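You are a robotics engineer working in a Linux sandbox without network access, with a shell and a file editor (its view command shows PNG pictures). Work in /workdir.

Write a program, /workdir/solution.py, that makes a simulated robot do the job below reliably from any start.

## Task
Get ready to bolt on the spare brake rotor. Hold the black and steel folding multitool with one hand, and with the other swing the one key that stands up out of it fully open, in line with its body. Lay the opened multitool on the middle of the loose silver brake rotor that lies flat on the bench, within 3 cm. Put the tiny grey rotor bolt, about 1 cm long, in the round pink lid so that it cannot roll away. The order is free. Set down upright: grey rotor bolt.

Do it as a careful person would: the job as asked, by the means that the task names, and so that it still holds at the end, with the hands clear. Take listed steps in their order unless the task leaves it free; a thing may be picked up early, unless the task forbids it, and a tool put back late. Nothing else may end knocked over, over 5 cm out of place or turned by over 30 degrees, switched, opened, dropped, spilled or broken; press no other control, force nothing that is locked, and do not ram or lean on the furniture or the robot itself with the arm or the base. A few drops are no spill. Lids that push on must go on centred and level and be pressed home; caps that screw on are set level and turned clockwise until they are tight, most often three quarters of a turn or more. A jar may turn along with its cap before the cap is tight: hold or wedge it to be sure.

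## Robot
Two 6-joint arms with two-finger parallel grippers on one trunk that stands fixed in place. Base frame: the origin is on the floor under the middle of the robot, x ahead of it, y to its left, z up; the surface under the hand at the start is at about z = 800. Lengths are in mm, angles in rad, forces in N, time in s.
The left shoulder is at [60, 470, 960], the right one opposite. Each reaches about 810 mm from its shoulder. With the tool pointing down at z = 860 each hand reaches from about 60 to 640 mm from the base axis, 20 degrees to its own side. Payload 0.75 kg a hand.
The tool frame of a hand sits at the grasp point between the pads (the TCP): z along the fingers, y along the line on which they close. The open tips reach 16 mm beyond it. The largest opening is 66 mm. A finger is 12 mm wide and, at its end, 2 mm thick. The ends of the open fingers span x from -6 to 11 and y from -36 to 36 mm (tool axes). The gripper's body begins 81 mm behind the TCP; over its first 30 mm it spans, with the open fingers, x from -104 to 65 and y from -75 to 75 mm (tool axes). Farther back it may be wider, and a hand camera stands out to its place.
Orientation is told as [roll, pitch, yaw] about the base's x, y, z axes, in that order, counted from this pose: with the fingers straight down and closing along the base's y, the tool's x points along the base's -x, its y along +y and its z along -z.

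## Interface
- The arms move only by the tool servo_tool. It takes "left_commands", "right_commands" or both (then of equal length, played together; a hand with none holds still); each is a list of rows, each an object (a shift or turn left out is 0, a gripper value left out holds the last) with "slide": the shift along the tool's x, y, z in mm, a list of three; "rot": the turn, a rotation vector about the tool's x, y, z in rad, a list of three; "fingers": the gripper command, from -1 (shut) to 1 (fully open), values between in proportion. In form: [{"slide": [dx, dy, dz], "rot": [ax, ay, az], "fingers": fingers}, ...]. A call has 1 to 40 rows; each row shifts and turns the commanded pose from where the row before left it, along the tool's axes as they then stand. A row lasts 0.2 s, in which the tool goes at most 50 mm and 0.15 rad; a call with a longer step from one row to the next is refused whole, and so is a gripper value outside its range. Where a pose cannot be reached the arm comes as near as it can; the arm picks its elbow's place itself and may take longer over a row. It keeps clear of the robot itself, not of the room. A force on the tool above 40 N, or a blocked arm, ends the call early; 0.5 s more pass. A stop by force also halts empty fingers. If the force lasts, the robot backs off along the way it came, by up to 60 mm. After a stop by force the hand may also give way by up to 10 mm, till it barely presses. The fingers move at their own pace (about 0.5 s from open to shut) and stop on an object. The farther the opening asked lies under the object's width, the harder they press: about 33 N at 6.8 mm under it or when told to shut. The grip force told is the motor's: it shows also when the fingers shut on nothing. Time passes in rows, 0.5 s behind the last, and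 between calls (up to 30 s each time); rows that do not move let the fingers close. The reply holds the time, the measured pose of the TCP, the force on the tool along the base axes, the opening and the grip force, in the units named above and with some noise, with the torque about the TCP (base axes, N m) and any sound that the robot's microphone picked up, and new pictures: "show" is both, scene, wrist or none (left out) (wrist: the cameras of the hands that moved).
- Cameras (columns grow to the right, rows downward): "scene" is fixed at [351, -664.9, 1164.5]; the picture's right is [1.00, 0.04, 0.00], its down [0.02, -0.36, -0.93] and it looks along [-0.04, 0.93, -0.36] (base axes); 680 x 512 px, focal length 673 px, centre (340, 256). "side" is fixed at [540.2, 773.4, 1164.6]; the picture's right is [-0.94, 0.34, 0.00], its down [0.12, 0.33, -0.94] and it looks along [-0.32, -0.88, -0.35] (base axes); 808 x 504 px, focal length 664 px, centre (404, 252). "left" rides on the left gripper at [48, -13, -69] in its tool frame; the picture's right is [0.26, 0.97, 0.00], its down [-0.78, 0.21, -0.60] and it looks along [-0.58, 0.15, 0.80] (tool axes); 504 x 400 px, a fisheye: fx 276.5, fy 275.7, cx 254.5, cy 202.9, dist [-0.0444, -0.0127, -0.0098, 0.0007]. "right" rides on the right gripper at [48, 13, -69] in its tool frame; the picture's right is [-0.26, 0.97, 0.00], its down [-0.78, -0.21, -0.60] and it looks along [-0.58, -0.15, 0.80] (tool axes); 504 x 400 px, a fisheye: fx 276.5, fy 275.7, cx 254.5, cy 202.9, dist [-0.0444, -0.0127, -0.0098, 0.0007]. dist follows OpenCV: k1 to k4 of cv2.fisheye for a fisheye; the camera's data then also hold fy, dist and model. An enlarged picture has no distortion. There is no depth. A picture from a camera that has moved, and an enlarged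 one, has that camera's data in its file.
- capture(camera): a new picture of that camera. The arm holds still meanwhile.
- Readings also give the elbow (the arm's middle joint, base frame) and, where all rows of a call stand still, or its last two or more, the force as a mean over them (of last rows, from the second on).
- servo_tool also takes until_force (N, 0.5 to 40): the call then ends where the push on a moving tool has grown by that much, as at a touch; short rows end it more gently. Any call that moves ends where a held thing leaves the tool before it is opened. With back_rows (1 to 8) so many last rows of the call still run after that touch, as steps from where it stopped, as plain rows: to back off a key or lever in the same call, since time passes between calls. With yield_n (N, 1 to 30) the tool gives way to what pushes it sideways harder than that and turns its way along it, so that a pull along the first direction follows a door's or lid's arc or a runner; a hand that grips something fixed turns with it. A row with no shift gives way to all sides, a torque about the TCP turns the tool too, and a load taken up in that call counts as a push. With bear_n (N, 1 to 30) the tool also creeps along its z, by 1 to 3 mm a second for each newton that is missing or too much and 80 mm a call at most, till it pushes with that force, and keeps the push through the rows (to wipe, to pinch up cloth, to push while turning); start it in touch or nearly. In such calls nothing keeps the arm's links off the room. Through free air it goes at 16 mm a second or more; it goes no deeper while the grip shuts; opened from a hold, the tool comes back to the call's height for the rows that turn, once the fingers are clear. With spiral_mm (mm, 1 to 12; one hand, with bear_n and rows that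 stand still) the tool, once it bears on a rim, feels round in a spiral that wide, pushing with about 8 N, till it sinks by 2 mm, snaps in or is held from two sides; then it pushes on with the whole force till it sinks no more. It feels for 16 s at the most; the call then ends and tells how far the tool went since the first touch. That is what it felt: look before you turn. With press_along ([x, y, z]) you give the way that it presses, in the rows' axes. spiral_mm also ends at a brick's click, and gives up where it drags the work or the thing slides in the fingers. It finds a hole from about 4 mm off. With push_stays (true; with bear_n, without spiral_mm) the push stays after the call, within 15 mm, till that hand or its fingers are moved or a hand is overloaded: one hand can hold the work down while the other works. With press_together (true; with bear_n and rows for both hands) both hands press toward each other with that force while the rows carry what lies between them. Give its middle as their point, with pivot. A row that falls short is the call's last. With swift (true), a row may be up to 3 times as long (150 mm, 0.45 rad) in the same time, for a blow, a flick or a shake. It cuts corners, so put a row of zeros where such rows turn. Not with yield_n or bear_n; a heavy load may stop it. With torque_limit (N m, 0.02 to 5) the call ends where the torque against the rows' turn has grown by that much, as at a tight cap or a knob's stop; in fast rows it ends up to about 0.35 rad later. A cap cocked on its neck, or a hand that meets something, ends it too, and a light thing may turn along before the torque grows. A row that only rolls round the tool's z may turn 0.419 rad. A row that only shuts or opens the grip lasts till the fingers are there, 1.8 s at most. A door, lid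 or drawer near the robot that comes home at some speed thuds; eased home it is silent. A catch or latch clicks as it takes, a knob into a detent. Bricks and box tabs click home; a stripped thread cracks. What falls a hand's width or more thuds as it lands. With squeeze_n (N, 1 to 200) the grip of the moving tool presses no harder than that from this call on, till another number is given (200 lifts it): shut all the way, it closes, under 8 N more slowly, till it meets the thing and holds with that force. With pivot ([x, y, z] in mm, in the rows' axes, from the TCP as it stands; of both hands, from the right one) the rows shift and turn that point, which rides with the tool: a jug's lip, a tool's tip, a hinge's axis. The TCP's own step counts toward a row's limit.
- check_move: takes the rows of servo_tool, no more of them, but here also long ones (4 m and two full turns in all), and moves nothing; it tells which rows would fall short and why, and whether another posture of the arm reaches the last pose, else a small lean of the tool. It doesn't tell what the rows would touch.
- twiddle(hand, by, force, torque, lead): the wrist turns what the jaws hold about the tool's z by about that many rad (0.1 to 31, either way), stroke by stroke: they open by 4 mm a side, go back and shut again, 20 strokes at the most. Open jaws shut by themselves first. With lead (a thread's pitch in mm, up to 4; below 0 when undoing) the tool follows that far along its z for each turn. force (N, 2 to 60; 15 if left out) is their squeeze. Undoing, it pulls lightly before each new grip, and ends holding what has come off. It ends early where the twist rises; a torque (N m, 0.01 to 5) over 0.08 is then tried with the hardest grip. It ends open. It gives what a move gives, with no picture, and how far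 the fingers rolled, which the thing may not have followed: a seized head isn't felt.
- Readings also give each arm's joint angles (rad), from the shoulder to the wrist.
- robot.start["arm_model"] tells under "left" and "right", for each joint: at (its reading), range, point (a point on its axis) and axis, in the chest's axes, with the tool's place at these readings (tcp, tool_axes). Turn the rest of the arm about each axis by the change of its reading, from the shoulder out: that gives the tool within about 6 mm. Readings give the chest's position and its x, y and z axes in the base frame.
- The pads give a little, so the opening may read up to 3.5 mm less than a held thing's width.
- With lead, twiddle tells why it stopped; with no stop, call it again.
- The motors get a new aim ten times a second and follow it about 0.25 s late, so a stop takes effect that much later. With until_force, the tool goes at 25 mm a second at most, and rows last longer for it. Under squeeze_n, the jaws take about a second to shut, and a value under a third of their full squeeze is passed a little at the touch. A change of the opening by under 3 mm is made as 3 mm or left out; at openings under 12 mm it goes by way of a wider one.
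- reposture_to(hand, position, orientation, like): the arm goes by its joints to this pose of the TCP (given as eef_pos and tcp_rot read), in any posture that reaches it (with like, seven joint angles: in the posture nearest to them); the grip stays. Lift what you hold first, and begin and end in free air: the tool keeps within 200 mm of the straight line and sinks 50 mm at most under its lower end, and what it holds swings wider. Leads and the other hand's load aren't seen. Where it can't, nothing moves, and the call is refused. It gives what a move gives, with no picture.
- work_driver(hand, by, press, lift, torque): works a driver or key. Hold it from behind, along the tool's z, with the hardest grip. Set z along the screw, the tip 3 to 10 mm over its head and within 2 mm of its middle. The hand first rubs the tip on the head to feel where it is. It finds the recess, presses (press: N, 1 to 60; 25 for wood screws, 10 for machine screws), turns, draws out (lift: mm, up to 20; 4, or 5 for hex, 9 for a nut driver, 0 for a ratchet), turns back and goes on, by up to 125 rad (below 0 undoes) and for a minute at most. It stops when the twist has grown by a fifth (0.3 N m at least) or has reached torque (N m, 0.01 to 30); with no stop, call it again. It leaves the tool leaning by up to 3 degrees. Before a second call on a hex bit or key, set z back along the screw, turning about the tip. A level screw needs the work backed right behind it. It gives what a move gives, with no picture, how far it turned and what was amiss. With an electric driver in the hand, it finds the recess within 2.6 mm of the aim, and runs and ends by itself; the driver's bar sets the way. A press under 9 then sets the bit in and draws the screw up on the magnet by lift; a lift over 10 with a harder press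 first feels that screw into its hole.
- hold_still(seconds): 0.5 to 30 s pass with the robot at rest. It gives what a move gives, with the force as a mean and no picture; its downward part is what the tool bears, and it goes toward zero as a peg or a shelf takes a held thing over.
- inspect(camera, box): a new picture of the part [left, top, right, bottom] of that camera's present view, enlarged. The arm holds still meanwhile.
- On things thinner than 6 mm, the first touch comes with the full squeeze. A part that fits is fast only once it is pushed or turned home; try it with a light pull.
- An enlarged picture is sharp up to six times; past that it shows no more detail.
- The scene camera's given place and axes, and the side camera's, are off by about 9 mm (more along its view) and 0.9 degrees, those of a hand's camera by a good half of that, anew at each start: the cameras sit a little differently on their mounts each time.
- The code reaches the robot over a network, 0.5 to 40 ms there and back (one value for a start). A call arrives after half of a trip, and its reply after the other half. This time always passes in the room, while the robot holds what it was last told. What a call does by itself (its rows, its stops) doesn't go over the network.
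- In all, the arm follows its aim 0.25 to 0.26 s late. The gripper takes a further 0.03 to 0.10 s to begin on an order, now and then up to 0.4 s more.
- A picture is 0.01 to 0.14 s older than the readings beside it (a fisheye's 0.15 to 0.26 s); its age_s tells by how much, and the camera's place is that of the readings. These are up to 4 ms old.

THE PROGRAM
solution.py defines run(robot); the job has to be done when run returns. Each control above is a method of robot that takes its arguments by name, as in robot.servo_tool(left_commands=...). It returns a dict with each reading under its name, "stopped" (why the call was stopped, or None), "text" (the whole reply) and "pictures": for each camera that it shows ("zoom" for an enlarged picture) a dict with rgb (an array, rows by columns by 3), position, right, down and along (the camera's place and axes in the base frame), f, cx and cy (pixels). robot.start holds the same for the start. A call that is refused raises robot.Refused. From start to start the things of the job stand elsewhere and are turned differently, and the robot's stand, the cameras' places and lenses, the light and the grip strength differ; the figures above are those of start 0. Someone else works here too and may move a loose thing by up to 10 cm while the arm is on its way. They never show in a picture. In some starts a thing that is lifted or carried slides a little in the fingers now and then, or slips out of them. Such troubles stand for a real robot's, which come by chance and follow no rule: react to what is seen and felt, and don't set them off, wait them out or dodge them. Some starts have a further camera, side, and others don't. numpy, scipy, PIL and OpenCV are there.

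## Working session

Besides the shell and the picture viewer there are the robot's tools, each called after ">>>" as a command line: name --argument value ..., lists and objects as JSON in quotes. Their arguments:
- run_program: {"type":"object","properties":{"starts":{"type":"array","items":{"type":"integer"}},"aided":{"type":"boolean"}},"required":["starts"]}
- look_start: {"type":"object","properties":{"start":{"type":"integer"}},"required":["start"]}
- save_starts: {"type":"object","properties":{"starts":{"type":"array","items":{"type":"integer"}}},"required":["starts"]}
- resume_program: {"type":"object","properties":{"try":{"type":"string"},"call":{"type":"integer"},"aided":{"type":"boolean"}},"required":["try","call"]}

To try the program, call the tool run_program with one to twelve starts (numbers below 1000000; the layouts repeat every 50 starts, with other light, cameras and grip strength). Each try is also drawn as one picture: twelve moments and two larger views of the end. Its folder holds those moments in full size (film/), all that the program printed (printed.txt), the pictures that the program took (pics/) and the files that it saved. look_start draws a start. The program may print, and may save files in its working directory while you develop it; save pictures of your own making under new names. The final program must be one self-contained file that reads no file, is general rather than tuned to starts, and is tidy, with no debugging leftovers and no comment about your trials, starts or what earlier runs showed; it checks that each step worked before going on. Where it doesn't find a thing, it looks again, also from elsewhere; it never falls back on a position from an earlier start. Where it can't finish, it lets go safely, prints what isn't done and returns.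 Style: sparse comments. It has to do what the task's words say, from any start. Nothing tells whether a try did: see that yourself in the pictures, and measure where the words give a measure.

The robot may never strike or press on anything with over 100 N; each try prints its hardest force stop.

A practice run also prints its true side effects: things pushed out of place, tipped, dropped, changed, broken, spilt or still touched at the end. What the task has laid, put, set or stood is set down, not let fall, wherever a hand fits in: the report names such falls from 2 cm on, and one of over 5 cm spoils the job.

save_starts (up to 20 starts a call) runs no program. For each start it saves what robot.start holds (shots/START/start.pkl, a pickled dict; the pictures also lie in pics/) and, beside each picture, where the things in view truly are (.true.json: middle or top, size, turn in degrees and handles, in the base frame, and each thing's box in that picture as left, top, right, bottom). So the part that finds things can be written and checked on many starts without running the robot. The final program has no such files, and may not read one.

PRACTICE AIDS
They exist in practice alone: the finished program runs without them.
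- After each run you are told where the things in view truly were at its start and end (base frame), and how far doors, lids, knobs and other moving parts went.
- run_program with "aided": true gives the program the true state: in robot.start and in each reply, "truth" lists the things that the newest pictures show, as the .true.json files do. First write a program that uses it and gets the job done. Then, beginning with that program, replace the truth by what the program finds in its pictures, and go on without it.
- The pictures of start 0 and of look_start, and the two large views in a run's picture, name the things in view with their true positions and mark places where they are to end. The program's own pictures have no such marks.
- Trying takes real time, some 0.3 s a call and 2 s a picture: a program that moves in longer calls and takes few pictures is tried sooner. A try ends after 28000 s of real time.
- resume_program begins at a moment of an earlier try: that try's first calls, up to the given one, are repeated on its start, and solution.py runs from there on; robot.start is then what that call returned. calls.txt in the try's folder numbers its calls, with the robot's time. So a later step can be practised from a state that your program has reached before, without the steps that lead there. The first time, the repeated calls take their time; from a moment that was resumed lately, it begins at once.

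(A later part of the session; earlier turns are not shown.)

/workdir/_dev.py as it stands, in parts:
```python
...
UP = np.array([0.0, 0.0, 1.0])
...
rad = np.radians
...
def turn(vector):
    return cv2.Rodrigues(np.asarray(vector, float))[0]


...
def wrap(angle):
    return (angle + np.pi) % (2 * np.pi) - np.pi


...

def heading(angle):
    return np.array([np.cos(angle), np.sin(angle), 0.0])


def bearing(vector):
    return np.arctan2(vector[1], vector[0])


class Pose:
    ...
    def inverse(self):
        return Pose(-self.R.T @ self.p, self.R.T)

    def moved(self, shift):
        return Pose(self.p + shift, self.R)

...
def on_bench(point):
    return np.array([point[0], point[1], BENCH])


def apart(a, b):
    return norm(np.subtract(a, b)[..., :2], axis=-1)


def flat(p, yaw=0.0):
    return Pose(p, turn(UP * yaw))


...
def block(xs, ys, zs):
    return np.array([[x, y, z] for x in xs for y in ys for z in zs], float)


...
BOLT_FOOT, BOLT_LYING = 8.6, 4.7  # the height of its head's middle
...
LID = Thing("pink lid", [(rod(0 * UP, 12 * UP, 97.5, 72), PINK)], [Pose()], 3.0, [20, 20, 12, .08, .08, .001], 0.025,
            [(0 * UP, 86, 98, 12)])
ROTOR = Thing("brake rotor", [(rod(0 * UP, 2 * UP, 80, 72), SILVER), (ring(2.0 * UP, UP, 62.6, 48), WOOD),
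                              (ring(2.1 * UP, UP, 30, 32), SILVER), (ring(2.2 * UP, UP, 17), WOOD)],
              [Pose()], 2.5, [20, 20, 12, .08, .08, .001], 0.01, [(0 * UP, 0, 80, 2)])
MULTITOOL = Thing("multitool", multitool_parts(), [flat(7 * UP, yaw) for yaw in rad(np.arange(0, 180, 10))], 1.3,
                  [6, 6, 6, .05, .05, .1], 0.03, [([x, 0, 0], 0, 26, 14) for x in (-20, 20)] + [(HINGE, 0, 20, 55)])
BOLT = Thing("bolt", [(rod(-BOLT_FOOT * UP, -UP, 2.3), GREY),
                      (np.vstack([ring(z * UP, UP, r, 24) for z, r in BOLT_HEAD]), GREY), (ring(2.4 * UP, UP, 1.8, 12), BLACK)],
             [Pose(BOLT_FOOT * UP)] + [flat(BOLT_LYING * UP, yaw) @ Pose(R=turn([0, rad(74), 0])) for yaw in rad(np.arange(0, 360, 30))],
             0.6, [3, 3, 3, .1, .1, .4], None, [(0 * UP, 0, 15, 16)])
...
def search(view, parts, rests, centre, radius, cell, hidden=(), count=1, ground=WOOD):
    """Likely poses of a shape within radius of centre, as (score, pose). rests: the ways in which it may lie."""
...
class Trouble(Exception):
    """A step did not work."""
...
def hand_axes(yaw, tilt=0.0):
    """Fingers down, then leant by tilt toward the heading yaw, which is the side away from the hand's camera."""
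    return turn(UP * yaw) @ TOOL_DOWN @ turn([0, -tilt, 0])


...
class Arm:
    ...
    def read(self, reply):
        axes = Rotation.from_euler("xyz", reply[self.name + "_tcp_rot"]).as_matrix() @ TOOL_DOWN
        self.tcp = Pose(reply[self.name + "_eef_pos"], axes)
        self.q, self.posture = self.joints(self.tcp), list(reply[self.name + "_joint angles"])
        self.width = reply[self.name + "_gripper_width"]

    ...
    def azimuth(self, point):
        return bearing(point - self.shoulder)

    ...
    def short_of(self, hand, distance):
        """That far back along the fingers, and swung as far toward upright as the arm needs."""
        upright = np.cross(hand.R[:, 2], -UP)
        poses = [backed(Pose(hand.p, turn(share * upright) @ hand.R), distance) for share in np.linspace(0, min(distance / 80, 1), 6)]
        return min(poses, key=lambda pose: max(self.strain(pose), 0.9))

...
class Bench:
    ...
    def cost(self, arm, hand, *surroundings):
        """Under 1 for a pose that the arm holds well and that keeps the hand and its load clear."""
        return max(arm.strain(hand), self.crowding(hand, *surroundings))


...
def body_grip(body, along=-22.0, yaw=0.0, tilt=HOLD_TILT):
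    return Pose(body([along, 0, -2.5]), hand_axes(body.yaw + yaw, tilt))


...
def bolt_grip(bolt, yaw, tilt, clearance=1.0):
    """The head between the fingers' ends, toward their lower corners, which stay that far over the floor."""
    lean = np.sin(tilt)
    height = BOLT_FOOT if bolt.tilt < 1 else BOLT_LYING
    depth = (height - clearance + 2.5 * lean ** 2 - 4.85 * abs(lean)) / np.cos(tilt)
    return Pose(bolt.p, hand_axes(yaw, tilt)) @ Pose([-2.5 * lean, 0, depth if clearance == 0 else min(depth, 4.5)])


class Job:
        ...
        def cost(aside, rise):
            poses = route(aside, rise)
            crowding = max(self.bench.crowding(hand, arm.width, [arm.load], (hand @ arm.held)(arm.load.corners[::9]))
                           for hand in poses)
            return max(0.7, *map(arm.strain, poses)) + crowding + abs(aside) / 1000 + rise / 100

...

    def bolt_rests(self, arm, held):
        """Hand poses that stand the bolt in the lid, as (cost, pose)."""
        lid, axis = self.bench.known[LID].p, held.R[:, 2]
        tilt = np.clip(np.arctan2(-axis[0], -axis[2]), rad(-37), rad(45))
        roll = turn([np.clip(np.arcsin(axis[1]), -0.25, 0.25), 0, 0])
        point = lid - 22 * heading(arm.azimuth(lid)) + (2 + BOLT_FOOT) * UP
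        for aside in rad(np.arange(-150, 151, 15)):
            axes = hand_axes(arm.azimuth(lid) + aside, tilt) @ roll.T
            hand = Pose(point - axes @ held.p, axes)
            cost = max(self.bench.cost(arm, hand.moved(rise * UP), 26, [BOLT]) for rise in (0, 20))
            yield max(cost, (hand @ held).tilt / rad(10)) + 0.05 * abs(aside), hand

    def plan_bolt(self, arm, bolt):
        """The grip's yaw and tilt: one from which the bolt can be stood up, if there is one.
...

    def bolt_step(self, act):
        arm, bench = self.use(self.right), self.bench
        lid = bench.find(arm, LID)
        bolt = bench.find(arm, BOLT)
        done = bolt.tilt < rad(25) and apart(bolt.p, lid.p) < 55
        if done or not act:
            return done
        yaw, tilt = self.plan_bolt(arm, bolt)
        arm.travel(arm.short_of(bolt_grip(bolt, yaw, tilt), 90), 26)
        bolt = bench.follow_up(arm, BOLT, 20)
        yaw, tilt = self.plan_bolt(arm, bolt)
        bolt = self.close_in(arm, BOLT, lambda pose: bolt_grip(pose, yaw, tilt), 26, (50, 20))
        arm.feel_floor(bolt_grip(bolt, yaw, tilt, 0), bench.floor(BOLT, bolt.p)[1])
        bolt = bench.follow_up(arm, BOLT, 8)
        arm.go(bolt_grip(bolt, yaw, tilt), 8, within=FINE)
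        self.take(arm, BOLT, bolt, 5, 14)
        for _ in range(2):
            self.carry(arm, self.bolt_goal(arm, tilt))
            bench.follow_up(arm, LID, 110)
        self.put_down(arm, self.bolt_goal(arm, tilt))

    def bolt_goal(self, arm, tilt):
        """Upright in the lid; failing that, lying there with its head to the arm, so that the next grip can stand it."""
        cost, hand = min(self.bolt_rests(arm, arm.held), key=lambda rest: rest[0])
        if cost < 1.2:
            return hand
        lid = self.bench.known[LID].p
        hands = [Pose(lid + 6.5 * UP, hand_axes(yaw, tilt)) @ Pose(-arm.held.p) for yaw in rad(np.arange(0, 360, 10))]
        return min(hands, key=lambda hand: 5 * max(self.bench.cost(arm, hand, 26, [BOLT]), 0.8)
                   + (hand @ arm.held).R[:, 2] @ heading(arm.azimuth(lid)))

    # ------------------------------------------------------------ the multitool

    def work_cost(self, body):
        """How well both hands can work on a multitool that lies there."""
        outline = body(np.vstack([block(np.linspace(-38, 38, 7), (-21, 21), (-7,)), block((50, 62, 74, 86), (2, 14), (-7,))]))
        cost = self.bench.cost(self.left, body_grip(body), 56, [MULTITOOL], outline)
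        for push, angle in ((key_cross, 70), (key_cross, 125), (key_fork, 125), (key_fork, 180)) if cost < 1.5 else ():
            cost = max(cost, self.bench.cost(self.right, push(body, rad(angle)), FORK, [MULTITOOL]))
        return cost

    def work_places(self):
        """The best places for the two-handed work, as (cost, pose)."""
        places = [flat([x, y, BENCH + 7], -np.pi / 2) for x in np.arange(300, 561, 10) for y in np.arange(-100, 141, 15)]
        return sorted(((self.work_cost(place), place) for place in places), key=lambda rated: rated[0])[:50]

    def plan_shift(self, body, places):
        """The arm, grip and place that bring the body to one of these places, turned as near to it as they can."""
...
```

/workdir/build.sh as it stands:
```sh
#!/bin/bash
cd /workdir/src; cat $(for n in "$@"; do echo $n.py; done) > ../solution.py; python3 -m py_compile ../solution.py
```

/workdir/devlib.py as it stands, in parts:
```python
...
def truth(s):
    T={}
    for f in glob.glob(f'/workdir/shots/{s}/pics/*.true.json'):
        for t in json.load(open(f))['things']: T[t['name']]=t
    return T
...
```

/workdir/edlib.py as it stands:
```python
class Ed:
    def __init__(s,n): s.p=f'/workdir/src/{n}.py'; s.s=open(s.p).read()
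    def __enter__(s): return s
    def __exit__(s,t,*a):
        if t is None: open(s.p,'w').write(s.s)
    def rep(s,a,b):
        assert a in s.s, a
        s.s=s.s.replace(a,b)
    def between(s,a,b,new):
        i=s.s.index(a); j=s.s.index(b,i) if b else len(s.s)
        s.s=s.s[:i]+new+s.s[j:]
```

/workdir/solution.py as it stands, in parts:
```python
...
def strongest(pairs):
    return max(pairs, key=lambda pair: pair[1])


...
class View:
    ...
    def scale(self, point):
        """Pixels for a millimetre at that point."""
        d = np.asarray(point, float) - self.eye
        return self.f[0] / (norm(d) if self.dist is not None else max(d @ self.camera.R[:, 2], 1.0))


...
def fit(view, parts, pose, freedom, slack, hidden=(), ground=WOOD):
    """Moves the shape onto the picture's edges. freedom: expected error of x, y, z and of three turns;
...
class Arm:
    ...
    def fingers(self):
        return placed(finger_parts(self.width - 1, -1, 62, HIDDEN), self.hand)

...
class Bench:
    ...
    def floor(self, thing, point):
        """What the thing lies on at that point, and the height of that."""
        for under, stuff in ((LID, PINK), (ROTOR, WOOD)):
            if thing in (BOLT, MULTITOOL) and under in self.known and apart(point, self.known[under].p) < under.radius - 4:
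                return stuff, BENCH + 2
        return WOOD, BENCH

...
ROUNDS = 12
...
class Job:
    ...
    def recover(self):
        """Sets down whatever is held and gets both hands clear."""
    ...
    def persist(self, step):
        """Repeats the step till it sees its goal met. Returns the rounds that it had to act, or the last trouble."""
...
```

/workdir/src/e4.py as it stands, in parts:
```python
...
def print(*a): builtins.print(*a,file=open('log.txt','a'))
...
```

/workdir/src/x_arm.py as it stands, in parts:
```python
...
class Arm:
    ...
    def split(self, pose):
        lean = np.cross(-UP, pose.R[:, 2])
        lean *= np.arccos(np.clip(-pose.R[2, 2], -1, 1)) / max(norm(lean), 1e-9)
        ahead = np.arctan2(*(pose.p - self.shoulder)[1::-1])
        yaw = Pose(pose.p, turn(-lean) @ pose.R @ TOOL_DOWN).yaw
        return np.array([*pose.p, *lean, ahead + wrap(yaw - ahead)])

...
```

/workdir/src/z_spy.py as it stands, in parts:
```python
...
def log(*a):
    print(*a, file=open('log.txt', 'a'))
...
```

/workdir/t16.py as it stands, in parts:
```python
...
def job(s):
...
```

```bash
cd /workdir && cat > t34.py <<'E'
from t16 import *
from _dev import *
def lay(p,yaw,h): return flat(on_bench(p)+(BOLT_LYING+h)*UP,yaw)@Pose(R=turn([0,rad(74),0]))
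def one(s):
    rng=np.random.default_rng(s+100); out=[]
    J=job(s); B=J.bench; a=J.right; b0=on_bench(truth(s)['spare bolt']['centre']); del B.known[BOLT]
    while len(out)<8:
        inlid=len(out)>=5
        p=b0+rng.uniform(50,100)*heading(rng.uniform(0,7))
        if inlid: p=B.known[LID].p-22*heading(a.azimuth(B.known[LID].p))+rng.normal(0,6,3)*[1,1,0]
        elif apart(p,B.known[LID].p)<112 or apart(p,B.known[ROTOR].p)<95 or apart(p,B.known[MULTITOOL].p)<55 or p[0]<240: continue
        yaw=rng.uniform(-np.pi,np.pi); bolt=lay(p,yaw,2*inlid); log=[]
        for n in range(1,7):
            try: y,t=J.plan_bolt(a,bolt)
            except Trouble: n=99; break
            grip=bolt_grip(bolt,y,t); a.held=grip.inverse()@bolt; rest=J.bolt_goal(a,t); b2=rest@a.held
            log.append((round(np.degrees(wrap(bearing(bolt.R[:,2])-a.azimuth(bolt.p)))),round(np.degrees(wrap(y-bearing(bolt.R[:,2])))),round(np.degrees(t)),round(B.cost(a,grip,26,[BOLT]),2),round(B.cost(a,rest,26,[BOLT]),2),round(np.degrees(b2.tilt))))
            if b2.tilt<rad(13): break
            bolt=lay(b2.p,bearing(b2.R[:,2])+rng.normal(0,.1),2)
        else: n=50
        out.append((s,inlid,n,log))
    return out
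if __name__=='__main__':
    from multiprocessing import Pool
    import collections
    R=sum(Pool(2).map(one,range(50)),[])
    for il in (0,1): print(il,sorted(collections.Counter(r[2] for r in R if r[1]==il).items()))
    for r in R:
        if r[2]>2: print(r)
E
cat vlib.py | head -20; time python3 t34.py
```

```text
from devlib import *
load('a_geom','b_view','c_arm','d_job')
import _dev as M
def views(run):
    if isinstance(run,int): run=glob.glob(f'/workdir/runs/{run:03d}_*')[0]
    return pickle.load(open(run+'/views.pkl','rb'))
def V(d):
    rgb=cv2.imdecode(d['jpg'],1)
    data=dict(rgb=rgb,f=d['f'][0],fy=d['f'][1],cx=d['centre'][0]+.5,cy=d['centre'][1]+.5)
    if d['dist'] is not None: data.update(model='fisheye',dist=d['dist'])
    v=M.View(data,M.Pose(*d['cam'])); v.d=d; v.hand=M.Pose(*d['hand'])
    v.fingers=M.placed(M.finger_parts(d['w']-1,-1,62,M.HIDDEN),v.hand)
    return v
PARTS={t.name:t.parts for t in (M.LID,M.ROTOR,M.MULTITOOL,M.BOLT)}
def show(d,k=1,crop=False,which=-1):
    v=V(d)
    if d['fits'] and d['fits'][which][0] in PARTS:
        n,_,p,s,g=d['fits'][which]
        return overlay(M,v,M.placed(PARTS[n],M.Pose(*p))+v.fingers,k,crop,g)
    return cv2.resize(gam(v.rgb),None,fx=k,fy=k)
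0 [(1, 184), (2, 55), (3, 2), (4, 2), (5, 4), (50, 2), (99, 1)]
1 [(1, 135), (2, 7), (4, 1), (5, 2), (50, 5)]
(8, True, 50, [(-173, -180, 10, 0, 0, 74), (-170, -180, 10, 0, 0, 74), (-172, -180, 10, 0, 0, 74), (178, -180, 10, 0, 0, 74), (-170, -180, 10, 0, 0, 74), (-179, -180, 10, 0, 0, 74)])
(9, True, 50, [(176, -180, 0, 0, 0, 74), (179, -180, 0, 0, 0, 74), (177, -180, 0, 0, 0, 74), (175, -180, 0, 0, 0, 74), (-176, -180, 0, 0, 0, 74), (174, -180, 0, 0, 0, 74)])
(10, False, 5, [(97, -180, -20, np.float64(0.62), 0, 74), (-180, -180, 10, 0, 0, 74), (-176, -180, 10, 0, 0, 74), (-172, -180, 10, 0, 0, 74), (170, 0, -20, np.float64(0.6), np.float64(0.64), 9)])
(10, False, 4, [(39, -150, -10, np.float64(0.39), 0, 74), (180, -180, 10, 0, 0, 74), (177, -180, 10, 0, 0, 74), (169, 0, -20, np.float64(0.6), np.float64(0.64), 9)])
(18, True, 50, [(-168, -180, 0, 0, 0, 74), (178, -180, 0, 0, 0, 74), (171, -180, 0, 0, 0, 74), (172, -180, 0, 0, 0, 74), (176, -180, 0, 0, 0, 74), (-172, -180, 0, 0, 0, 74)])
(19, True, 4, [(168, -180, 0, 0, 0, 74), (176, -180, 10, 0, 0, 74), (176, -180, 10, 0, 0, 74), (163, 0, -20, np.float64(0.66), np.float64(0.71), 9)])
(19, True, 50, [(-176, -180, 0, 0, 0, 74), (169, -180, 10, 0, 0, 74), (-174, -180, 10, 0, 0, 74), (171, -180, 10, 0, 0, 74), (178, -180, 10, 0, 0, 74), (177, -180, 10, 0, 0, 74)])
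(20, False, 50, [(-8, -50, -10, np.float64(0.57), 0, 74), (173, -180, 10, 0, 0, 74), (-177, -180, 10, 0, 0, 74), (171, -180, 10, 0, 0, 74), (176, -180, 10, 0, 0, 74), (172, -180, 10, 0, 0, 74)])
(28, False, 3, [(73, 0, 45, np.float64(0.35), np.float64(0.65), 74), (82, 0, 31, np.float64(0.48), np.float64(0.8), 74), (-103, -180, 38, np.float64(0.35), 0, 0)])
(35, True, 5, [(-68, 0, 45, np.float64(0.61), np.float64(0.67), 74), (-57, 0, 45, np.float64(0.48), np.float64(0.67), 74), (-77, 30, 38, np.float64(0.32), np.float64(0.75), 74), (-83, 50, 38, 0, np.float64(0.75), 74), (-105, 165, 45, np.float64(0.59), np.float64(0.26), 2)])
(35, True, 5, [(56, 0, 38, np.float64(0.19), np.float64(0.75), 74), (-67, 0, 45, np.float64(0.84), np.float64(0.67), 74), (-68, 30, 38, np.float64(0.09), np.float64(0.75), 74), (-88, 50, 38, np.float64(0.1), np.float64(0.75), 74), (-105, 165, 45, np.float64(0.59), np.float64(0.26), 2)])
(35, True, 50, [(-25, 0, 31, np.float64(0.03), np.float64(0.76), 74), (56, 0, 45, np.float64(0.46), np.float64(0.67), 74), (-54, 0, 45, np.float64(0.39), np.float64(0.67), 74), (-54, 0, 45, np.float64(0.38), np.float64(0.67), 74), (-63, 0, 45, np.float64(0.69), np.float64(0.67), 74), (-64, 0, 45, np.float64(0.75), np.float64(0.67), 74)])
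(40, False, 3, [(-45, 0, 38, 0, np.float64(0.71), 74), (80, 0, 31, np.float64(0.46), np.float64(0.76), 74), (-97, -180, 31, np.float64(0.54), np.float64(0.48), 6)])
(40, False, 99, [])
(41, False, 5, [(-20, -50, -10, np.float64(0.19), 0, 74), (-180, -180, 10, 0, 0, 74), (-174, -180, 10, 0, 0, 74), (-177, -180, 10, 0, 0, 74), (-170, 15, -20, np.float64(0.25), np.float64(0.45), 9)])
(43, False, 5, [(-87, 50, 45, 0, np.float64(0.38), 74), (179, -180, 10, 0, 0, 74), (175, -180, 10, 0, 0, 74), (174, -180, 10, 0, 0, 74), (166, 0, -20, np.float64(0.63), np.float64(0.67), 9)])
(44, False, 50, [(173, -180, 10, np.float64(0.35), 0, 74), (174, -180, 10, 0, 0, 74), (-176, -180, 10, 0, 0, 74), (-173, -180, 10, 0, 0, 74), (-177, -180, 10, 0, 0, 74), (175, -180, 10, 0, 0, 74)])
(45, False, 4, [(175, -180, 0, 0, 0, 74), (179, -180, 10, 0, 0, 74), (179, -180, 10, 0, 0, 74), (173, -15, -20, np.float64(0.22), np.float64(0.4), 9)])
(47, False, 5, [(171, -180, -10, np.float64(0.41), 0, 74), (-180, -180, 10, 0, 0, 74), (-170, -180, 10, 0, 0, 74), (176, -180, 10, 0, 0, 74), (168, 0, -20, np.float64(0.61), np.float64(0.65), 9)])
real	2m47.323s
user	5m7.282s
sys	0m0.307s
```

```bash
cd /workdir && python3 - <<'E'
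from edlib import Ed
with Ed('d_job') as e:
    e.between('    def bolt_rests(self', '    def bolt_step(self', '''    def bolt_rest(self, arm, held):
        """The best hand pose that stands the bolt in the lid, as (cost, pose)."""
        lid, axis = self.bench.known[LID].p, held.R[:, 2]
        tilt = np.clip(np.arctan2(-axis[0], -axis[2]), rad(-37), rad(45))
        roll = turn([np.clip(np.arcsin(axis[1]), -0.25, 0.25), 0, 0])
        point = lid - 22 * heading(arm.azimuth(lid)) + (2 + BOLT_FOOT) * UP
        rests = []
        for aside in rad(np.arange(-150, 151, 15)):
            axes = hand_axes(arm.azimuth(lid) + aside, tilt) @ roll.T
            hand = Pose(point - axes @ held.p, axes)
            lean = (hand @ held).tilt / rad(10)
            if lean > 1.2:
                return lean, hand
            cost = max(self.bench.cost(arm, hand.moved(rise * UP), 26, [BOLT]) for rise in (0, 20))
            rests.append((max(cost, lean) + 0.05 * abs(aside), hand))
        return cheapest(rests)

    def bolt_grips(self, arm, bolt, skews=(0,)):
        """Ways to take the bolt, as (cost, yaw, tilt), the easiest first."""
        if bolt.tilt < rad(40):
            yaws, tilts = arm.azimuth(bolt.p) + rad(np.arange(-90, 91, 15)), rad([25, 30, 35, 40, 45, 15, 5])
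        else:
            yaws = [bearing(bolt.R[:, 2]) + end + rad(skew) for end in (0, np.pi) for skew in skews]
            tilts = rad([45, 38, 31, 20, 10, 0, -10, -20, -30, -36])
        grips = []
        for yaw in yaws:
            for tilt in tilts:
                hand = bolt_grip(bolt, yaw, tilt)
                cost = max(self.bench.cost(arm, arm.short_of(hand, d), 26, [BOLT]) for d in (0, 20, 50))
                grips.append((cost + 0.1 * abs(wrap(yaw - arm.azimuth(bolt.p))), yaw, tilt))
        return sorted(grips, key=lambda grip: grip[0])

    def standing_grip(self, arm, bolt, grips):
        """Of these grips, the best for standing the bolt up in the lid, with the cost of both steps."""
        return cheapest((max(cost, self.bolt_rest(arm, bolt_grip(bolt, yaw, tilt).inverse() @ bolt)[0]), yaw, tilt)
                        for cost, yaw, tilt in grips[:20])

    def plan_bolt(self, arm, bolt):
        """The grip's yaw and tilt: one from which the bolt can be stood up, or else a steep one that can turn it.
        A lying bolt is taken askew only where the arm cannot take it square."""
        for skews in ((0,), (15, -15), (30, -30), (50, -50), (70, -70, 90)):
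            grips = self.bolt_grips(arm, bolt, skews)
            cost, yaw, tilt = self.standing_grip(arm, bolt, grips)
            if cost > 1:
                _, cost, yaw, tilt = min((max(grip[0], 0.7) + 0.3 * abs(grip[2] - 0.1), *grip) for grip in grips)
            if cost <= 1:
                return yaw, tilt
        cost, yaw, tilt = self.bolt_grips(arm, bolt, range(-75, 91, 15))[0]
        if cost > 1.3:
            raise Trouble("there is no way to take the bolt")
        return yaw, tilt

''')
    e.between('    def bolt_goal(self', '    # ------------------------------------------------------------ the multitool', '''    def bolt_goal(self, arm, tilt):
        """Upright in the lid; failing that, lying there so that the next grip can stand it."""
        cost, hand = self.bolt_rest(arm, arm.held)
        if cost < 1.2:
            return hand
        lid = self.bench.known[LID].p
        hands = [Pose(lid + 6.5 * UP, hand_axes(yaw, tilt)) @ Pose(-arm.held.p) for yaw in rad(np.arange(0, 360, 15))]
        bolts = [hand @ arm.held for hand in hands]
        then = np.minimum([self.standing_grip(arm, bolt, self.bolt_grips(arm, bolt))[0] for bolt in bolts], 1.5)
        now = [max(self.bench.cost(arm, hand, 26, [BOLT]), 0.8) for hand in hands]
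        return hands[np.argmin(10 * np.array(now) + 2 * then + np.roll(then, 1) + np.roll(then, -1))]

''')
with Ed('a_geom') as e:
    e.rep('''def heading(angle):''','''def cheapest(options):
    return min(options, key=lambda option: option[0])


def heading(angle):''')
E
sed -i 's/if r\[2\]>2: print(r)/if r[2]>2: print(str(r).replace("np.float64",""))/' t34.py; time python3 t34.py
```

```text
0 [(1, 186), (2, 64)]
1 [(1, 133), (2, 15), (50, 2)]
(35, True, 50, [(-68, 0, 45, (0.61), (0.67), 74), (-57, 0, 38, (0.59), (0.75), 74), (-77, 15, 45, (0.67), (0.67), 74), (-68, 0, 45, (0.88), (0.67), 74), (-55, 0, 38, (0.55), (0.75), 74), (-69, 15, 38, (0.5), (0.75), 74)])
(35, True, 50, [(59, 0, 31, (0.47), (0.5), 74), (-43, 0, 31, (0.42), (0.5), 74), (-40, 0, 31, (0.36), (0.5), 74), (-44, 0, 31, (0.44), (0.5), 74), (-38, 0, 31, (0.32), (0.5), 74), (-57, 0, 38, (0.6), (0.75), 74)])
real	2m17.449s
user	4m18.005s
sys	0m0.253s
```

```bash
cd /workdir && python3 - <<'E'
from edlib import Ed
with Ed('d_job') as e:
    e.rep('''    def bolt_rest(self, arm, held):''','''    def lid_spot(self, arm):
        """A place on the lid's floor near its middle, where the arm reaches best."""
        lid = self.bench.known[LID].p
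        return lid + np.clip(330 - apart(lid, arm.shoulder), -28, 0) * heading(arm.azimuth(lid)) + 2 * UP

    def bolt_rest(self, arm, held):''')
    e.rep('''        lid, axis = self.bench.known[LID].p, held.R[:, 2]
''','''        point, axis = self.lid_spot(arm) + BOLT_FOOT * UP, held.R[:, 2]
''')
    e.rep('''        point = lid - 22 * heading(arm.azimuth(lid)) + (2 + BOLT_FOOT) * UP
''','')
    e.rep("axes = hand_axes(arm.azimuth(lid) + aside, tilt) @ roll.T","axes = hand_axes(arm.azimuth(point) + aside, tilt) @ roll.T")
    e.rep('''        lid = self.bench.known[LID].p
        hands = [Pose(lid + 6.5 * UP, hand''','''        point = self.lid_spot(arm) + BOLT_LYING * UP
        hands = [Pose(point, hand''')
E
sed -i 's/p=B.known\[LID\].p-22\*heading(a.azimuth(B.known\[LID\].p))/p=J.lid_spot(a)/' t34.py; time python3 t34.py; python3 - <<'E'
from t16 import *
from _dev import *
print([int(apart(job(s).bench.known[LID].p,[60,-470])) for s in range(50)])
E
```

```text
0 [(1, 186), (2, 64)]
1 [(1, 132), (2, 15), (5, 2), (50, 1)]
(35, True, 5, [(-68, 0, 38, (0.58), (0.7), 74), (78, -15, 31, (0.5), (0.74), 74), (73, 0, 38, (0.7), (0.7), 74), (82, -15, 31, (0.59), (0.74), 74), (95, -165, 45, (0.58), (0.35), 2)])
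(35, True, 5, [(56, 0, 20, (0.49), (0.66), 74), (-67, 0, 31, (0.58), (0.74), 74), (67, 0, 31, (0.6), (0.74), 74), (77, -15, 31, (0.45), (0.74), 74), (95, -165, 45, (0.57), (0.35), 2)])
(35, True, 50, [(-25, 0, 10, (0.51), (0.77), 74), (-49, 0, 20, (0.46), (0.66), 74), (-54, 0, 20, (0.53), (0.66), 74), (-54, 0, 20, (0.53), (0.66), 74), (-63, 0, 31, (0.47), (0.74), 74), (71, 0, 38, (0.63), (0.7), 74)])
real	2m26.022s
user	4m28.491s
sys	0m0.272s
Traceback (most recent call last):
  File "<stdin>", line 3, in <module>
  File "/workdir/_dev.py", line 74, in apart
    return norm(np.subtract(a, b)[..., :2], axis=-1)
                ~~~~~~~~~~~^^^^^^
ValueError: operands could not be broadcast together with shapes (3,) (2,) 
```

```bash
cd /workdir && python3 - <<'E'
from t16 import *
from _dev import *
print(sorted((int(apart(job(s).bench.known[LID].p,[60,-470,0])),s) for s in range(50)))
for s in (35,28,40,29):
    J=job(s); a=J.right; del J.bench.known[BOLT]; p=J.lid_spot(a); print(s,J.bench.known[LID].p, J.bench.known[MULTITOOL].p)
    o=[]
    for y in range(0,360,15):
        b=flat(p+BOLT_LYING*UP,a.azimuth(p)+rad(y))@Pose(R=turn([0,rad(74),0]))
        o.append(round(float(J.standing_grip(a,b,J.bolt_grips(a,b))[0]),1))
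    print(o)
    for t in (45,30,20,10,0,-10): print(t,[round(float(J.bench.cost(a,Pose(p+5*UP,hand_axes(a.azimuth(p)+rad(y),rad(t))),26,[BOLT])),1) for y in range(0,360,15)])
E
```

```text
[(340, 18), (376, 9), (384, 19), (399, 22), (401, 43), (406, 44), (411, 47), (414, 10), (420, 38), (424, 49), (429, 1), (430, 20), (436, 8), (439, 37), (445, 41), (447, 12), (461, 16), (463, 45), (466, 3), (468, 25), (471, 13), (474, 6), (479, 42), (480, 2), (480, 48), (488, 46), (491, 23), (493, 4), (494, 26), (496, 11), (496, 21), (500, 15), (507, 27), (510, 24), (513, 31), (521, 17), (525, 0), (525, 33), (525, 39), (526, 7), (528, 14), (530, 29), (538, 30), (538, 34), (539, 5), (554, 36), (557, 28), (559, 40), (562, 32), (620, 35)]
35 [352.  78. 800.] [510. 168. 807.]
[1.9, 1.9, 1.9, 1.9, 1.8, 1.5, 1.4, 0.9, 0.4, 0.2, 0.2, 0.5, 0.7, 0.5, 0.2, 0.2, 0.4, 0.9, 1.4, 1.5, 1.8, 1.9, 1.9, 1.9]
45 [1.6, 1.0, 0.3, 0.2, 0.3, 0.8, 1.3, 1.8, 2.3, 2.7, 2.9, 3.1, 3.2, 3.1, 2.9, 2.7, 2.3, 1.8, 1.3, 0.8, 0.3, 0.2, 0.3, 1.0]
30 [0.3, 0.2, 0.0, 0.1, 0.4, 0.8, 1.2, 1.6, 1.9, 2.2, 2.4, 2.5, 2.5, 2.5, 2.4, 2.2, 1.9, 1.6, 1.2, 0.8, 0.4, 0.1, 0.0, 0.2]
20 [0.1, 0.1, 0.2, 0.4, 0.6, 0.9, 1.1, 1.4, 1.6, 1.8, 1.9, 2.0, 2.1, 2.0, 1.9, 1.8, 1.6, 1.4, 1.1, 0.9, 0.6, 0.4, 0.2, 0.1]
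10 [0.6, 0.6, 0.7, 0.8, 0.9, 1.0, 1.1, 1.2, 1.3, 1.4, 1.5, 1.5, 1.8, 1.5, 1.5, 1.4, 1.3, 1.2, 1.1, 1.0, 0.9, 0.8, 0.7, 0.6]
0 [1.1, 1.1, 1.1, 1.1, 1.1, 1.1, 1.1, 1.1, 1.1, 1.0, 1.0, 1.0, 1.8, 1.0, 1.0, 1.0, 1.1, 1.1, 1.1, 1.1, 1.1, 1.1, 1.1, 1.1]
-10 [1.7, 1.7, 1.6, 1.5, 1.4, 1.3, 1.1, 0.9, 0.8, 0.7, 0.6, 0.8, 1.8, 0.8, 0.6, 0.7, 0.8, 0.9, 1.1, 1.3, 1.4, 1.5, 1.6, 1.7]
28 [385. -17. 800.] [538. 152. 807.]
[1.4, 1.4, 1.2, 1.0, 0.9, 0.9, 0.6, 0.1, 0.1, 0.1, 0.4, 0.7, 0.8, 0.7, 0.4, 0.1, 0.1, 0.1, 0.6, 0.9, 0.9, 1.0, 1.2, 1.4]
45 [4.1, 1.4, 0.6, 0.2, 0.3, 0.3, 0.4, 0.9, 1.9, 2.4, 2.9, 3.1, 3.2, 3.1, 2.9, 2.4, 1.9, 0.9, 0.4, 0.3, 0.3, 0.2, 0.6, 1.4]
30 [0.8, 0.6, 0.2, 0.0, 0.0, 0.0, 0.3, 0.7, 1.0, 1.6, 1.9, 2.1, 2.2, 2.1, 1.9, 1.6, 1.0, 0.7, 0.3, 0.0, 0.0, 0.0, 0.2, 0.6]
20 [0.0, 0.0, 0.0, 0.0, 0.0, 0.0, 0.2, 0.5, 0.7, 0.9, 1.0, 1.3, 1.8, 1.3, 1.0, 0.9, 0.7, 0.5, 0.2, 0.0, 0.0, 0.0, 0.0, 0.0]
10 [0.0, 0.0, 0.0, 0.0, 0.0, 0.1, 0.2, 0.3, 0.4, 0.5, 0.6, 1.0, 1.8, 1.0, 0.6, 0.5, 0.4, 0.3, 0.2, 0.1, 0.0, 0.0, 0.0, 0.0]
0 [0.2, 0.2, 0.2, 0.2, 0.2, 0.2, 0.2, 0.2, 0.2, 0.1, 0.1, 0.9, 1.8, 0.9, 0.1, 0.1, 0.2, 0.2, 0.2, 0.2, 0.2, 0.2, 0.2, 0.2]
-10 [0.8, 0.8, 0.7, 0.6, 0.5, 0.4, 0.2, 0.1, 0.0, 0.0, 0.0, 0.7, 1.8, 0.7, 0.0, 0.0, 0.0, 0.1, 0.2, 0.4, 0.5, 0.6, 0.7, 0.8]
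40 [405. -30. 800.] [572.  18. 807.]
[1.4, 1.4, 1.2, 1.1, 1.0, 0.9, 0.6, 0.1, 0.1, 0.1, 0.4, 0.7, 0.8, 0.7, 0.4, 0.1, 0.1, 0.1, 0.6, 0.9, 1.0, 1.1, 1.2, 1.4]
45 [4.1, 1.4, 0.6, 0.2, 0.3, 0.3, 0.5, 1.0, 1.9, 2.4, 2.9, 3.1, 3.2, 3.1, 2.9, 2.4, 1.9, 1.0, 0.5, 0.3, 0.3, 0.2, 0.6, 1.4]
30 [0.8, 0.6, 0.1, 0.0, 0.0, 0.0, 0.3, 0.7, 1.0, 1.6, 1.9, 2.1, 2.2, 2.1, 1.9, 1.6, 1.0, 0.7, 0.3, 0.0, 0.0, 0.0, 0.1, 0.6]
20 [0.0, 0.0, 0.0, 0.0, 0.0, 0.0, 0.3, 0.5, 0.7, 0.9, 1.1, 1.4, 1.8, 1.4, 1.1, 0.9, 0.7, 0.5, 0.3, 0.0, 0.0, 0.0, 0.0, 0.0]
10 [0.0, 0.0, 0.0, 0.0, 0.0, 0.1, 0.2, 0.3, 0.5, 0.6, 0.6, 1.0, 1.8, 1.0, 0.6, 0.6, 0.5, 0.3, 0.2, 0.1, 0.0, 0.0, 0.0, 0.0]
0 [0.3, 0.3, 0.3, 0.3, 0.2, 0.2, 0.2, 0.2, 0.2, 0.2, 0.2, 0.9, 1.8, 0.9, 0.2, 0.2, 0.2, 0.2, 0.2, 0.2, 0.2, 0.3, 0.3, 0.3]
-10 [0.8, 0.8, 0.7, 0.6, 0.5, 0.4, 0.2, 0.1, 0.0, 0.0, 0.0, 0.7, 1.8, 0.7, 0.0, 0.0, 0.0, 0.1, 0.2, 0.4, 0.5, 0.6, 0.7, 0.8]
29 [378. -46. 800.] [563. -10. 807.]
[0.9, 0.9, 0.9, 0.9, 0.9, 0.7, 0.2, 0.1, 0.1, 0.1, 0.5, 0.8, 1.0, 0.8, 0.5, 0.1, 0.1, 0.1, 0.2, 0.7, 0.9, 0.9, 0.9, 0.9]
45 [4.1, 1.8, 0.8, 0.3, 0.3, 0.3, 0.3, 0.6, 1.5, 2.4, 2.9, 3.1, 3.2, 3.1, 2.9, 2.4, 1.5, 0.6, 0.3, 0.3, 0.3, 0.3, 0.8, 1.8]
30 [0.9, 0.7, 0.3, 0.0, 0.0, 0.0, 0.0, 0.3, 0.6, 0.9, 1.6, 2.1, 2.2, 2.1, 1.6, 0.9, 0.6, 0.3, 0.0, 0.0, 0.0, 0.0, 0.3, 0.7]
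20 [0.1, 0.0, 0.0, 0.0, 0.0, 0.0, 0.0, 0.1, 0.3, 0.5, 0.7, 1.1, 1.8, 1.1, 0.7, 0.5, 0.3, 0.1, 0.0, 0.0, 0.0, 0.0, 0.0, 0.0]
10 [0.0, 0.0, 0.0, 0.0, 0.0, 0.0, 0.0, 0.0, 0.0, 0.1, 0.2, 1.0, 1.8, 1.0, 0.2, 0.1, 0.0, 0.0, 0.0, 0.0, 0.0, 0.0, 0.0, 0.0]
0 [0.0, 0.0, 0.0, 0.0, 0.0, 0.0, 0.0, 0.0, 0.0, 0.0, 0.0, 0.9, 1.8, 0.9, 0.0, 0.0, 0.0, 0.0, 0.0, 0.0, 0.0, 0.0, 0.0, 0.0]
-10 [0.4, 0.4, 0.3, 0.2, 0.1, 0.0, 0.0, 0.0, 0.0, 0.0, 0.0, 0.7, 1.8, 0.7, 0.0, 0.0, 0.0, 0.0, 0.0, 0.0, 0.1, 0.2, 0.3, 0.4]
```

```bash
cd /workdir && python3 - <<'E'
from edlib import Ed
with Ed('d_job') as e:
    e.rep('''        """A place on the lid's floor near its middle, where the arm reaches best."""''','''        """A place on the lid's floor, from its middle a little toward the arm."""''')
    e.rep("return lid + np.clip(330 - apart(lid, arm.shoulder), -28, 0) * heading(arm.azimuth(lid)) + 2 * UP","return lid - 22 * heading(arm.azimuth(lid)) + 2 * UP")
E
cat > t35.py <<'E'
from t16 import *
from _dev import *
def one(s):
    rng=np.random.default_rng(s+100); out=[]
    J=job(s); B=J.bench; b0=B.known[MULTITOOL]; pls=J.work_places()
    while len(out)<5:
        p=b0.p+rng.uniform(50,100)*heading(rng.uniform(0,7))
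        yaw=-np.pi/2+(rng.uniform(-.6,.6) if len(out)<4 else rng.uniform(-3.1,3.1))
        body=flat(p,yaw); pts=body(block((-38,0,38),(-21,21),(0,)))
        if apart(pts,B.known[LID].p).min()<102 or apart(pts,B.known[ROTOR].p).min()<84: continue
        log=[(p[:2].astype(int).tolist(),round(np.degrees(yaw)))]
        for n in range(0,6):
            B.known[MULTITOOL]=body
            c=J.work_cost(body)
            if c<=np.clip(pls[0][0]+.4,.8,1.1): break
            try: arm,grip,place=J.plan_shift(body,pls)
            except Trouble: n=99; break
            fr=B.cost(arm,body_grip(body,*grip),58,[MULTITOOL]); th=B.cost(arm,body_grip(place,grip[0],round(grip[1]/np.pi)*np.pi,grip[2]),50,[MULTITOOL])
            log.append((arm.name[0],np.round(grip,2).tolist(),round(float(fr),2),round(float(th),2),round(np.degrees(place.yaw))))
            body=flat(place.p+rng.normal(0,3,3)*[1,1,0],place.yaw+rng.normal(0,.04))
        else: n=50
        out.append((s,len(out)==4,n,log))
    return out
if __name__=='__main__':
    from multiprocessing import Pool
    import collections
    R=sum(Pool(2).map(one,range(50)),[])
    for il in (0,1): print(il,sorted(collections.Counter(r[2] for r in R if r[1]==il).items()))
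    for r in R:
        if r[2]>2 or any(max(l[2:4])>1.1 for l in r[3][1:]): print(r)
E
time python3 t35.py
```

```text
0 [(0, 11), (1, 185), (2, 3), (99, 1)]
1 [(1, 29), (2, 21)]
(5, False, 1, [([629, 68], -118), ('r', [4.0, 3.14, 0.82], 1.65, 0.51, -90)])
(5, False, 1, [([533, -52], -105), ('r', [4.0, 3.14, 0.7], 1.15, 0.25, -90)])
(6, False, 1, [([499, -144], -118), ('r', [4.0, 3.14, 0.44], 1.42, 0.53, -90)])
(8, False, 99, [([671, 44], -119)])
(14, False, 1, [([632, -74], -56), ('l', [-12.0, 0.0, 0.82], 1.54, 0.24, -82)])
(14, True, 2, [([663, -26], 8), ('r', [-12.0, 0.17, 0.82], 1.05, 1.21, -16), ('l', [-12.0, 0.0, 0.7], 0.66, 0.32, -90)])
(20, True, 2, [([583, 98], 58), ('r', [-12.0, 0.0, 0.82], 1.27, 0.39, -16), ('l', [-12.0, 0.0, 0.82], 0.19, 0.17, -90)])
(24, False, 1, [([610, 73], -120), ('r', [4.0, 3.14, 0.82], 1.45, 0.31, -90)])
(24, True, 2, [([620, 19], 76), ('r', [-12.0, -0.17, 0.82], 1.11, 0.79, -7), ('l', [-12.0, 0.17, 0.7], 0.46, 0.21, -90)])
(26, False, 1, [([449, -92], -116), ('l', [-12.0, 0.0, 0.82], 1.41, 0.13, -90)])
(26, False, 1, [([628, -35], -61), ('l', [-12.0, 0.0, 0.82], 1.23, 0.17, -90)])
(29, False, 1, [([630, 0], -105), ('r', [4.0, 2.97, 0.82], 1.14, 0.55, -90)])
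(29, False, 1, [([640, 0], -102), ('r', [4.0, 2.79, 0.82], 1.14, 0.55, -90)])
(40, False, 1, [([623, 76], -118), ('r', [4.0, 3.14, 0.82], 1.65, 0.53, -90)])
(40, False, 1, [([644, 0], -114), ('r', [4.0, 2.97, 0.82], 1.14, 0.53, -90)])
(41, False, 1, [([482, -95], -71), ('l', [-12.0, -0.17, 0.82], 1.12, 0.17, -90)])
(41, True, 1, [([619, -57], -23), ('l', [-12.0, 0.0, 0.82], 1.36, 0.17, -90)])
(43, True, 1, [([634, 32], -160), ('r', [4.0, 3.14, 0.82], 1.4, 0.13, -90)])
(48, True, 2, [([535, -97], -261), ('r', [-12.0, -0.17, 0.44], 0.42, 1.2, 141), ('r', [4.0, 3.63, 0.44], 0.24, 0.44, -90)])
real	0m48.612s
user	1m28.557s
sys	0m0.173s
```

```bash
cd /workdir && python3 - <<'E'
import glob,re
import numpy as np
for f in sorted(glob.glob('runs/02[678]_start*/log.txt')):
    L=open(f).read().split('\n'); 
    for i,l in enumerate(L):
        if l.startswith('PUT_DOWN') and 'right' in l:
            prev=[x for x in L[:i] if 'HELD' in x][-1]
            if 'key' in prev: continue
            g=float(re.findall(r'([\d.]+) *\]',l)[0]); zs=[]; mv=[]
            for m in L[i+1:]:
                if '->' in m or 'TROUBLE' in m: break
                r=re.search(r'at \[ *(\S+) +(\S+) +([\d.]+)',m)
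                if r: zs.append(float(r[3])-g)
                elif 'lid' in m: mv.append('LID')
            h=re.search(r'at \[ *(\S+) +(\S+) +([\d.]+) *\] \S+ (\S+) true \[\S+ \S+ ([\d.]+)\] yaw \S+ tilt (\S+)',prev)
            held=re.findall(r'\[([^\]]*)\]',prev)[3]
            nxt=[x for x in L[i:] if 'SPOT right bolt' in x][:1]
            print(f[5:16],'held',held,'dz %.1f'%(float(h[3])-float(h[5])-3),'tilt',h[6],np.round(zs,1).tolist(),mv,re.search(r'tilt (\d+)',nxt[0])[1] if nxt else '')
E
```

```text
026_start14 held  0.  -0.  -3.6 dz -1.5 tilt 9 [7.1, 3.8, 1.1, 0.2, -0.5, -1.5, -1.7, -2.0, -2.3] [] 0
026_start14 held  0.9  0.  -1.4 dz -0.8 tilt 13 [4.4, 1.4, 1.2, 1.9, 1.6, -0.5, -0.9, -0.2] [] 0
026_start15 held  1.   0.  -5.2 dz -0.1 tilt 1 [5.5, 2.9, 1.5, 1.1, 0.3, -0.2, -0.1, -0.2] [] 0
026_start28 held -1.  -0.2  2.1 dz -2.0 tilt 0 [6.7, 3.7, 3.3, 3.0, 0.8, -2.3, -2.4, -3.1, -3.1, -3.4] [] 0
026_start30 held  0.3 -0.  -4.3 dz 0.2 tilt 1 [6.3, 3.2, 1.7, 1.4, -1.2, -1.1, -1.2, -1.1] [] 0
026_start34 held -0.7 -0.  -2.5 dz 1.2 tilt 4 [5.9, 3.2, 2.2, 0.7, 0.6, 0.5, 0.0] [] 0
026_start45 held  0.2  0.  -4.4 dz 0.0 tilt 0 [6.0, 5.3, 3.3, 2.1, 0.1, 0.1, -0.3, -0.3] [] 0
026_start48 held -0.4 -0.  -1.4 dz 0.0 tilt 2 [4.6, 5.0, 3.1, 2.7, -0.4, -0.6, -0.6, -0.7, -1.0] [] 0
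027_start10 held  1.3 -0.  -5.1 dz 0.2 tilt 2 [6.0, 4.1, 3.9, 1.8, -0.5, -0.8, -0.9, -1.0] [] 0
027_start11 held  0.2 -0.  -3.9 dz -1.8 tilt 1 [5.5, 2.9, 3.0, 2.6, -1.6, -1.6, -1.6, -1.8, -1.9] [] 0
027_start12 held  0.1 -0.  -4.8 dz -0.3 tilt 0 [5.8, 3.0, 1.7, -0.1, -0.9, -1.1, -1.2, -1.3] [] 0
027_start16 held -0.7 -0.  -2.4 dz 0.0 tilt 2 [5.0, 2.0, 1.8, 1.5, -0.6, -0.7, -0.8, -1.3] [] 0
027_start21 held  1.1 -0.  -4.3 dz 0.9 tilt 0 [5.1, 3.3, 1.9, 0.2, 0.2, 0.1, 0.2, 0.1] [] 0
027_start24 held  1.  -0.  -5.1 dz 0.6 tilt 0 [5.5, 4.0, 2.2, 1.6, 0.1, 0.1, 0.0, -0.1] [] 0
027_start29 held  1.1 -0.  -3.8 dz -0.7 tilt 3 [5.0, 3.4, 3.2, 1.2, -0.1, -0.7, -0.6, -0.5] [] 0
027_start32 held  1.1  0.  -4.4 dz 0.0 tilt 0 [5.4, 2.4, 2.5, 0.3, 0.3, 0.1, 0.3, 0.3] [] 0
027_start4/ held  2.   0.  -4.7 dz -0.7 tilt 1 [5.8, 2.9, 2.8, 1.4, -0.3, -0.2, -0.2, -0.7] [] 0
027_start47 held  0.5  0.  -4.7 dz -1.4 tilt 0 [5.1, 4.6, 2.2, 0.0, -1.5, -1.8, -1.9, -1.7, -1.7] [] 0
027_start5/ held  0.3 -0.  -4.8 dz 0.2 tilt 1 [6.7, 4.4, 0.4, 0.3, -0.3, -1.3, -1.5, -1.5, -1.2] [] 0
027_start9/ held  1.1 -0.  -4.1 dz -1.2 tilt 0 [5.6, 3.1, 1.2, 0.5, -1.0, -1.2, -1.3, -1.3] [] 0
028_start17 held  0.5  0.  -4.5 dz 0.0 tilt 1 [4.9, 3.1, 0.8, 0.5, -0.2, -1.1, -1.8, -2.9, -3.3, -3.2] ['LID'] 74
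028_start17 held -1.3  0.  -1.4 dz -0.5 tilt 2 [6.8, 2.9, 1.4, -0.6, -0.7, -0.7, -1.0, -1.8] [] 0
028_start18 held  0.4  0.  -5.3 dz 0.7 tilt 1 [7.8, 5.7, 2.8, 1.0, 0.1, 0.2, 0.3, 0.2] [] 0
028_start19 held  1.8 -0.  -4.4 dz -2.2 tilt 0 [6.0, 5.5, 2.2, 1.2, 0.5, -1.9, -2.0, -2.0, -2.5, -2.6] [] 0
028_start20 held  0.8  0.  -3.5 dz 2.6 tilt 1 [6.3, 3.2, 2.1, 1.8, 1.8, 1.5, 1.5] [] 0
028_start22 held  0.7  0.  -3.5 dz -0.5 tilt 1 [5.9, 3.9, 2.8, 0.6, -0.5, -0.9, -1.0, -1.1] [] 0
028_start23 held -0.3  0.  -4.  dz -1.3 tilt 1 [4.4, 7.4, 7.3, 5.9, 1.8, 1.6, -1.4, -0.9, -1.2, -1.5, -2.0, -2.0] [] 0
028_start25 held  0.3  0.  -3.8 dz 1.2 tilt 0 [7.7, 3.6, 3.0, 0.6, 0.4, 0.3, 0.3] [] 0
028_start26 held -1.4 -0.4  2.1 dz -4.4 tilt 5 [5.4, 1.3, 1.5, 0.4, -1.5, -4.2, -4.2, -4.3, -4.3, -4.2] [] 0
028_start27 held  0.2 -0.  -4.9 dz 2.0 tilt 0 [6.1, 3.6, 1.7, 1.3, 1.3, 1.4, 1.3] [] 0
028_start29 held  0.8 -0.  -3.8 dz -0.2 tilt 0 [5.0, 2.4, 4.3, 1.3, 1.0, -0.5, -0.5, -1.3] [] 0
028_start31 held  0.8  0.  -4.8 dz 0.5 tilt 1 [4.4, 7.7, 5.6, 2.6, 2.0, 0.4, 0.3, 0.4, 0.0] [] 0
028_start33 held -0.9 -0.  -2.5 dz -1.0 tilt 0 [6.3, 2.1, 2.5, 0.0, -0.7, -0.5, -0.9, -1.0] [] 0
```

```bash
cd /workdir && python3 - <<'E'
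from edlib import Ed
with Ed('d_job') as e:
    e.between('    def persist(self, step):','def run(robot):','''    def persist(self, step):
        """Repeats the step till it sees its goal met, and tells whether it had to act."""
        trouble = Trouble("it did not come out as it should")
        for count in range(ROUNDS + 1):
            try:
                if step(act=count < ROUNDS):
                    return count > 0
            except self.faults as error:
                trouble = error
                self.bench.troubles += 1
                self.recover()
        raise trouble

    def run(self):
        """Work on one goal may undo the other, so that one is looked at again."""
        steps = {"the bolt upright in the lid": self.bolt_step, "the opened multitool on the rotor": self.multitool_step}
        undone = {}
        for count, goal in enumerate(list(steps) * 3):
            try:
                if goal not in undone and not self.persist(steps[goal]) and count:
                    break
            except self.faults as trouble:
                undone[goal] = trouble
        self.recover()
        for goal, trouble in undone.items():
            print(f"Not done: {goal}, because {trouble}.")


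''')
    e.rep('''        self.strokes = 0
''','''        self.faults = (Trouble, robot.Refused)
        self.strokes = 0
''')
    e.rep('''                except Trouble:
                    pass''','''                except self.faults:
                    pass''')
    e.rep("        return min(plans, key=lambda plan: plan[0])[1:]","        return cheapest(plans)[1:]")
    e.rep('''        seen, share = strongest(fit(view, thing.parts, arm.hand @ Pose(R=turn([0, swing, 0])) @ arm.held, [2, 2, 2, .1, .1, .1],
                               2.5 * view.scale(pose.p), arm.fingers(), self.floor(thing, pose.p)[0]) for swing in swings)
''','''        guesses = [arm.hand @ Pose(R=turn([0, swing, 0])) @ arm.held for swing in swings]
        slack, ground = 2.5 * view.scale(pose.p), self.floor(thing, pose.p)[0]
        seen, share = strongest(fit(view, thing.parts, guess, [2, 2, 2, .1, .1, .1], slack, arm.fingers(), ground)
                                for guess in guesses)
''')
    e.rep('''        for thing, rests in ((LID, None), (ROTOR, None), (MULTITOOL, None), (BOLT, BOLT.rests[:1])):
            found = [f for tile in tiles
                     for f in search(view, thing.parts, rests or thing.rests, tile, 75, 1.7 * thing.cell, count=2)]
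''','''        for thing in (LID, ROTOR, MULTITOOL, BOLT):
            rests = thing.rests[:1] if thing is BOLT else thing.rests
            found = [f for tile in tiles for f in search(view, thing.parts, rests, tile, 75, 1.7 * thing.cell, count=2)]
''')
    e.rep('''        for step in (self.lower_load''','''        for step in (self.lower_load''') if False else None
with Ed('a_geom') as e:
    e.s='''"""Stands the rotor bolt in the pink lid, opens the multitool's key with both hands and lays the multitool on the rotor.

Things are found by fitting their shapes to the pictures. Lengths are in mm, angles in rad, forces in N.
"""
'''+e.s
E
./build.sh a_geom b_view c_arm d_job && python3 - <<'E'
import ast,re,collections
s=open('/workdir/solution.py').read(); t=ast.parse(s)
names=collections.Counter(re.findall(r'[A-Za-z_]\w*',s))
for n in ast.walk(t):
    if isinstance(n,(ast.FunctionDef,ast.ClassDef)) and names[n.name]<2: print('unused',n.name)
    if isinstance(n,ast.Name) and isinstance(n.ctx,ast.Store) and names[n.id]<2: print('unused var',n.id)
    if isinstance(n,ast.Attribute) and isinstance(n.ctx,ast.Store) and names[n.attr]<2: print('unused attr',n.attr)
    if isinstance(n,ast.FunctionDef):
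        used={x.id for x in ast.walk(n) if isinstance(x,ast.Name) and isinstance(x.ctx,ast.Load)}
        for a in n.args.args:
            if a.arg not in used and a.arg!='self': print('unused arg',n.name,a.arg)
        for x in ast.walk(n):
            if isinstance(x,ast.Name) and isinstance(x.ctx,ast.Store) and x.id not in used and x.id!='_': print('unused local',n.name,x.id)
print(max(map(len,s.split('\n'))), [(i+1,len(l)) for i,l in enumerate(s.split('\n')) if len(l)>128])
E
./build.sh a_geom b_view c_arm d_job z_spy
```

```text
unused __call__
unused __matmul__
137 [(216, 137), (222, 129), (564, 134), (730, 131)]
```

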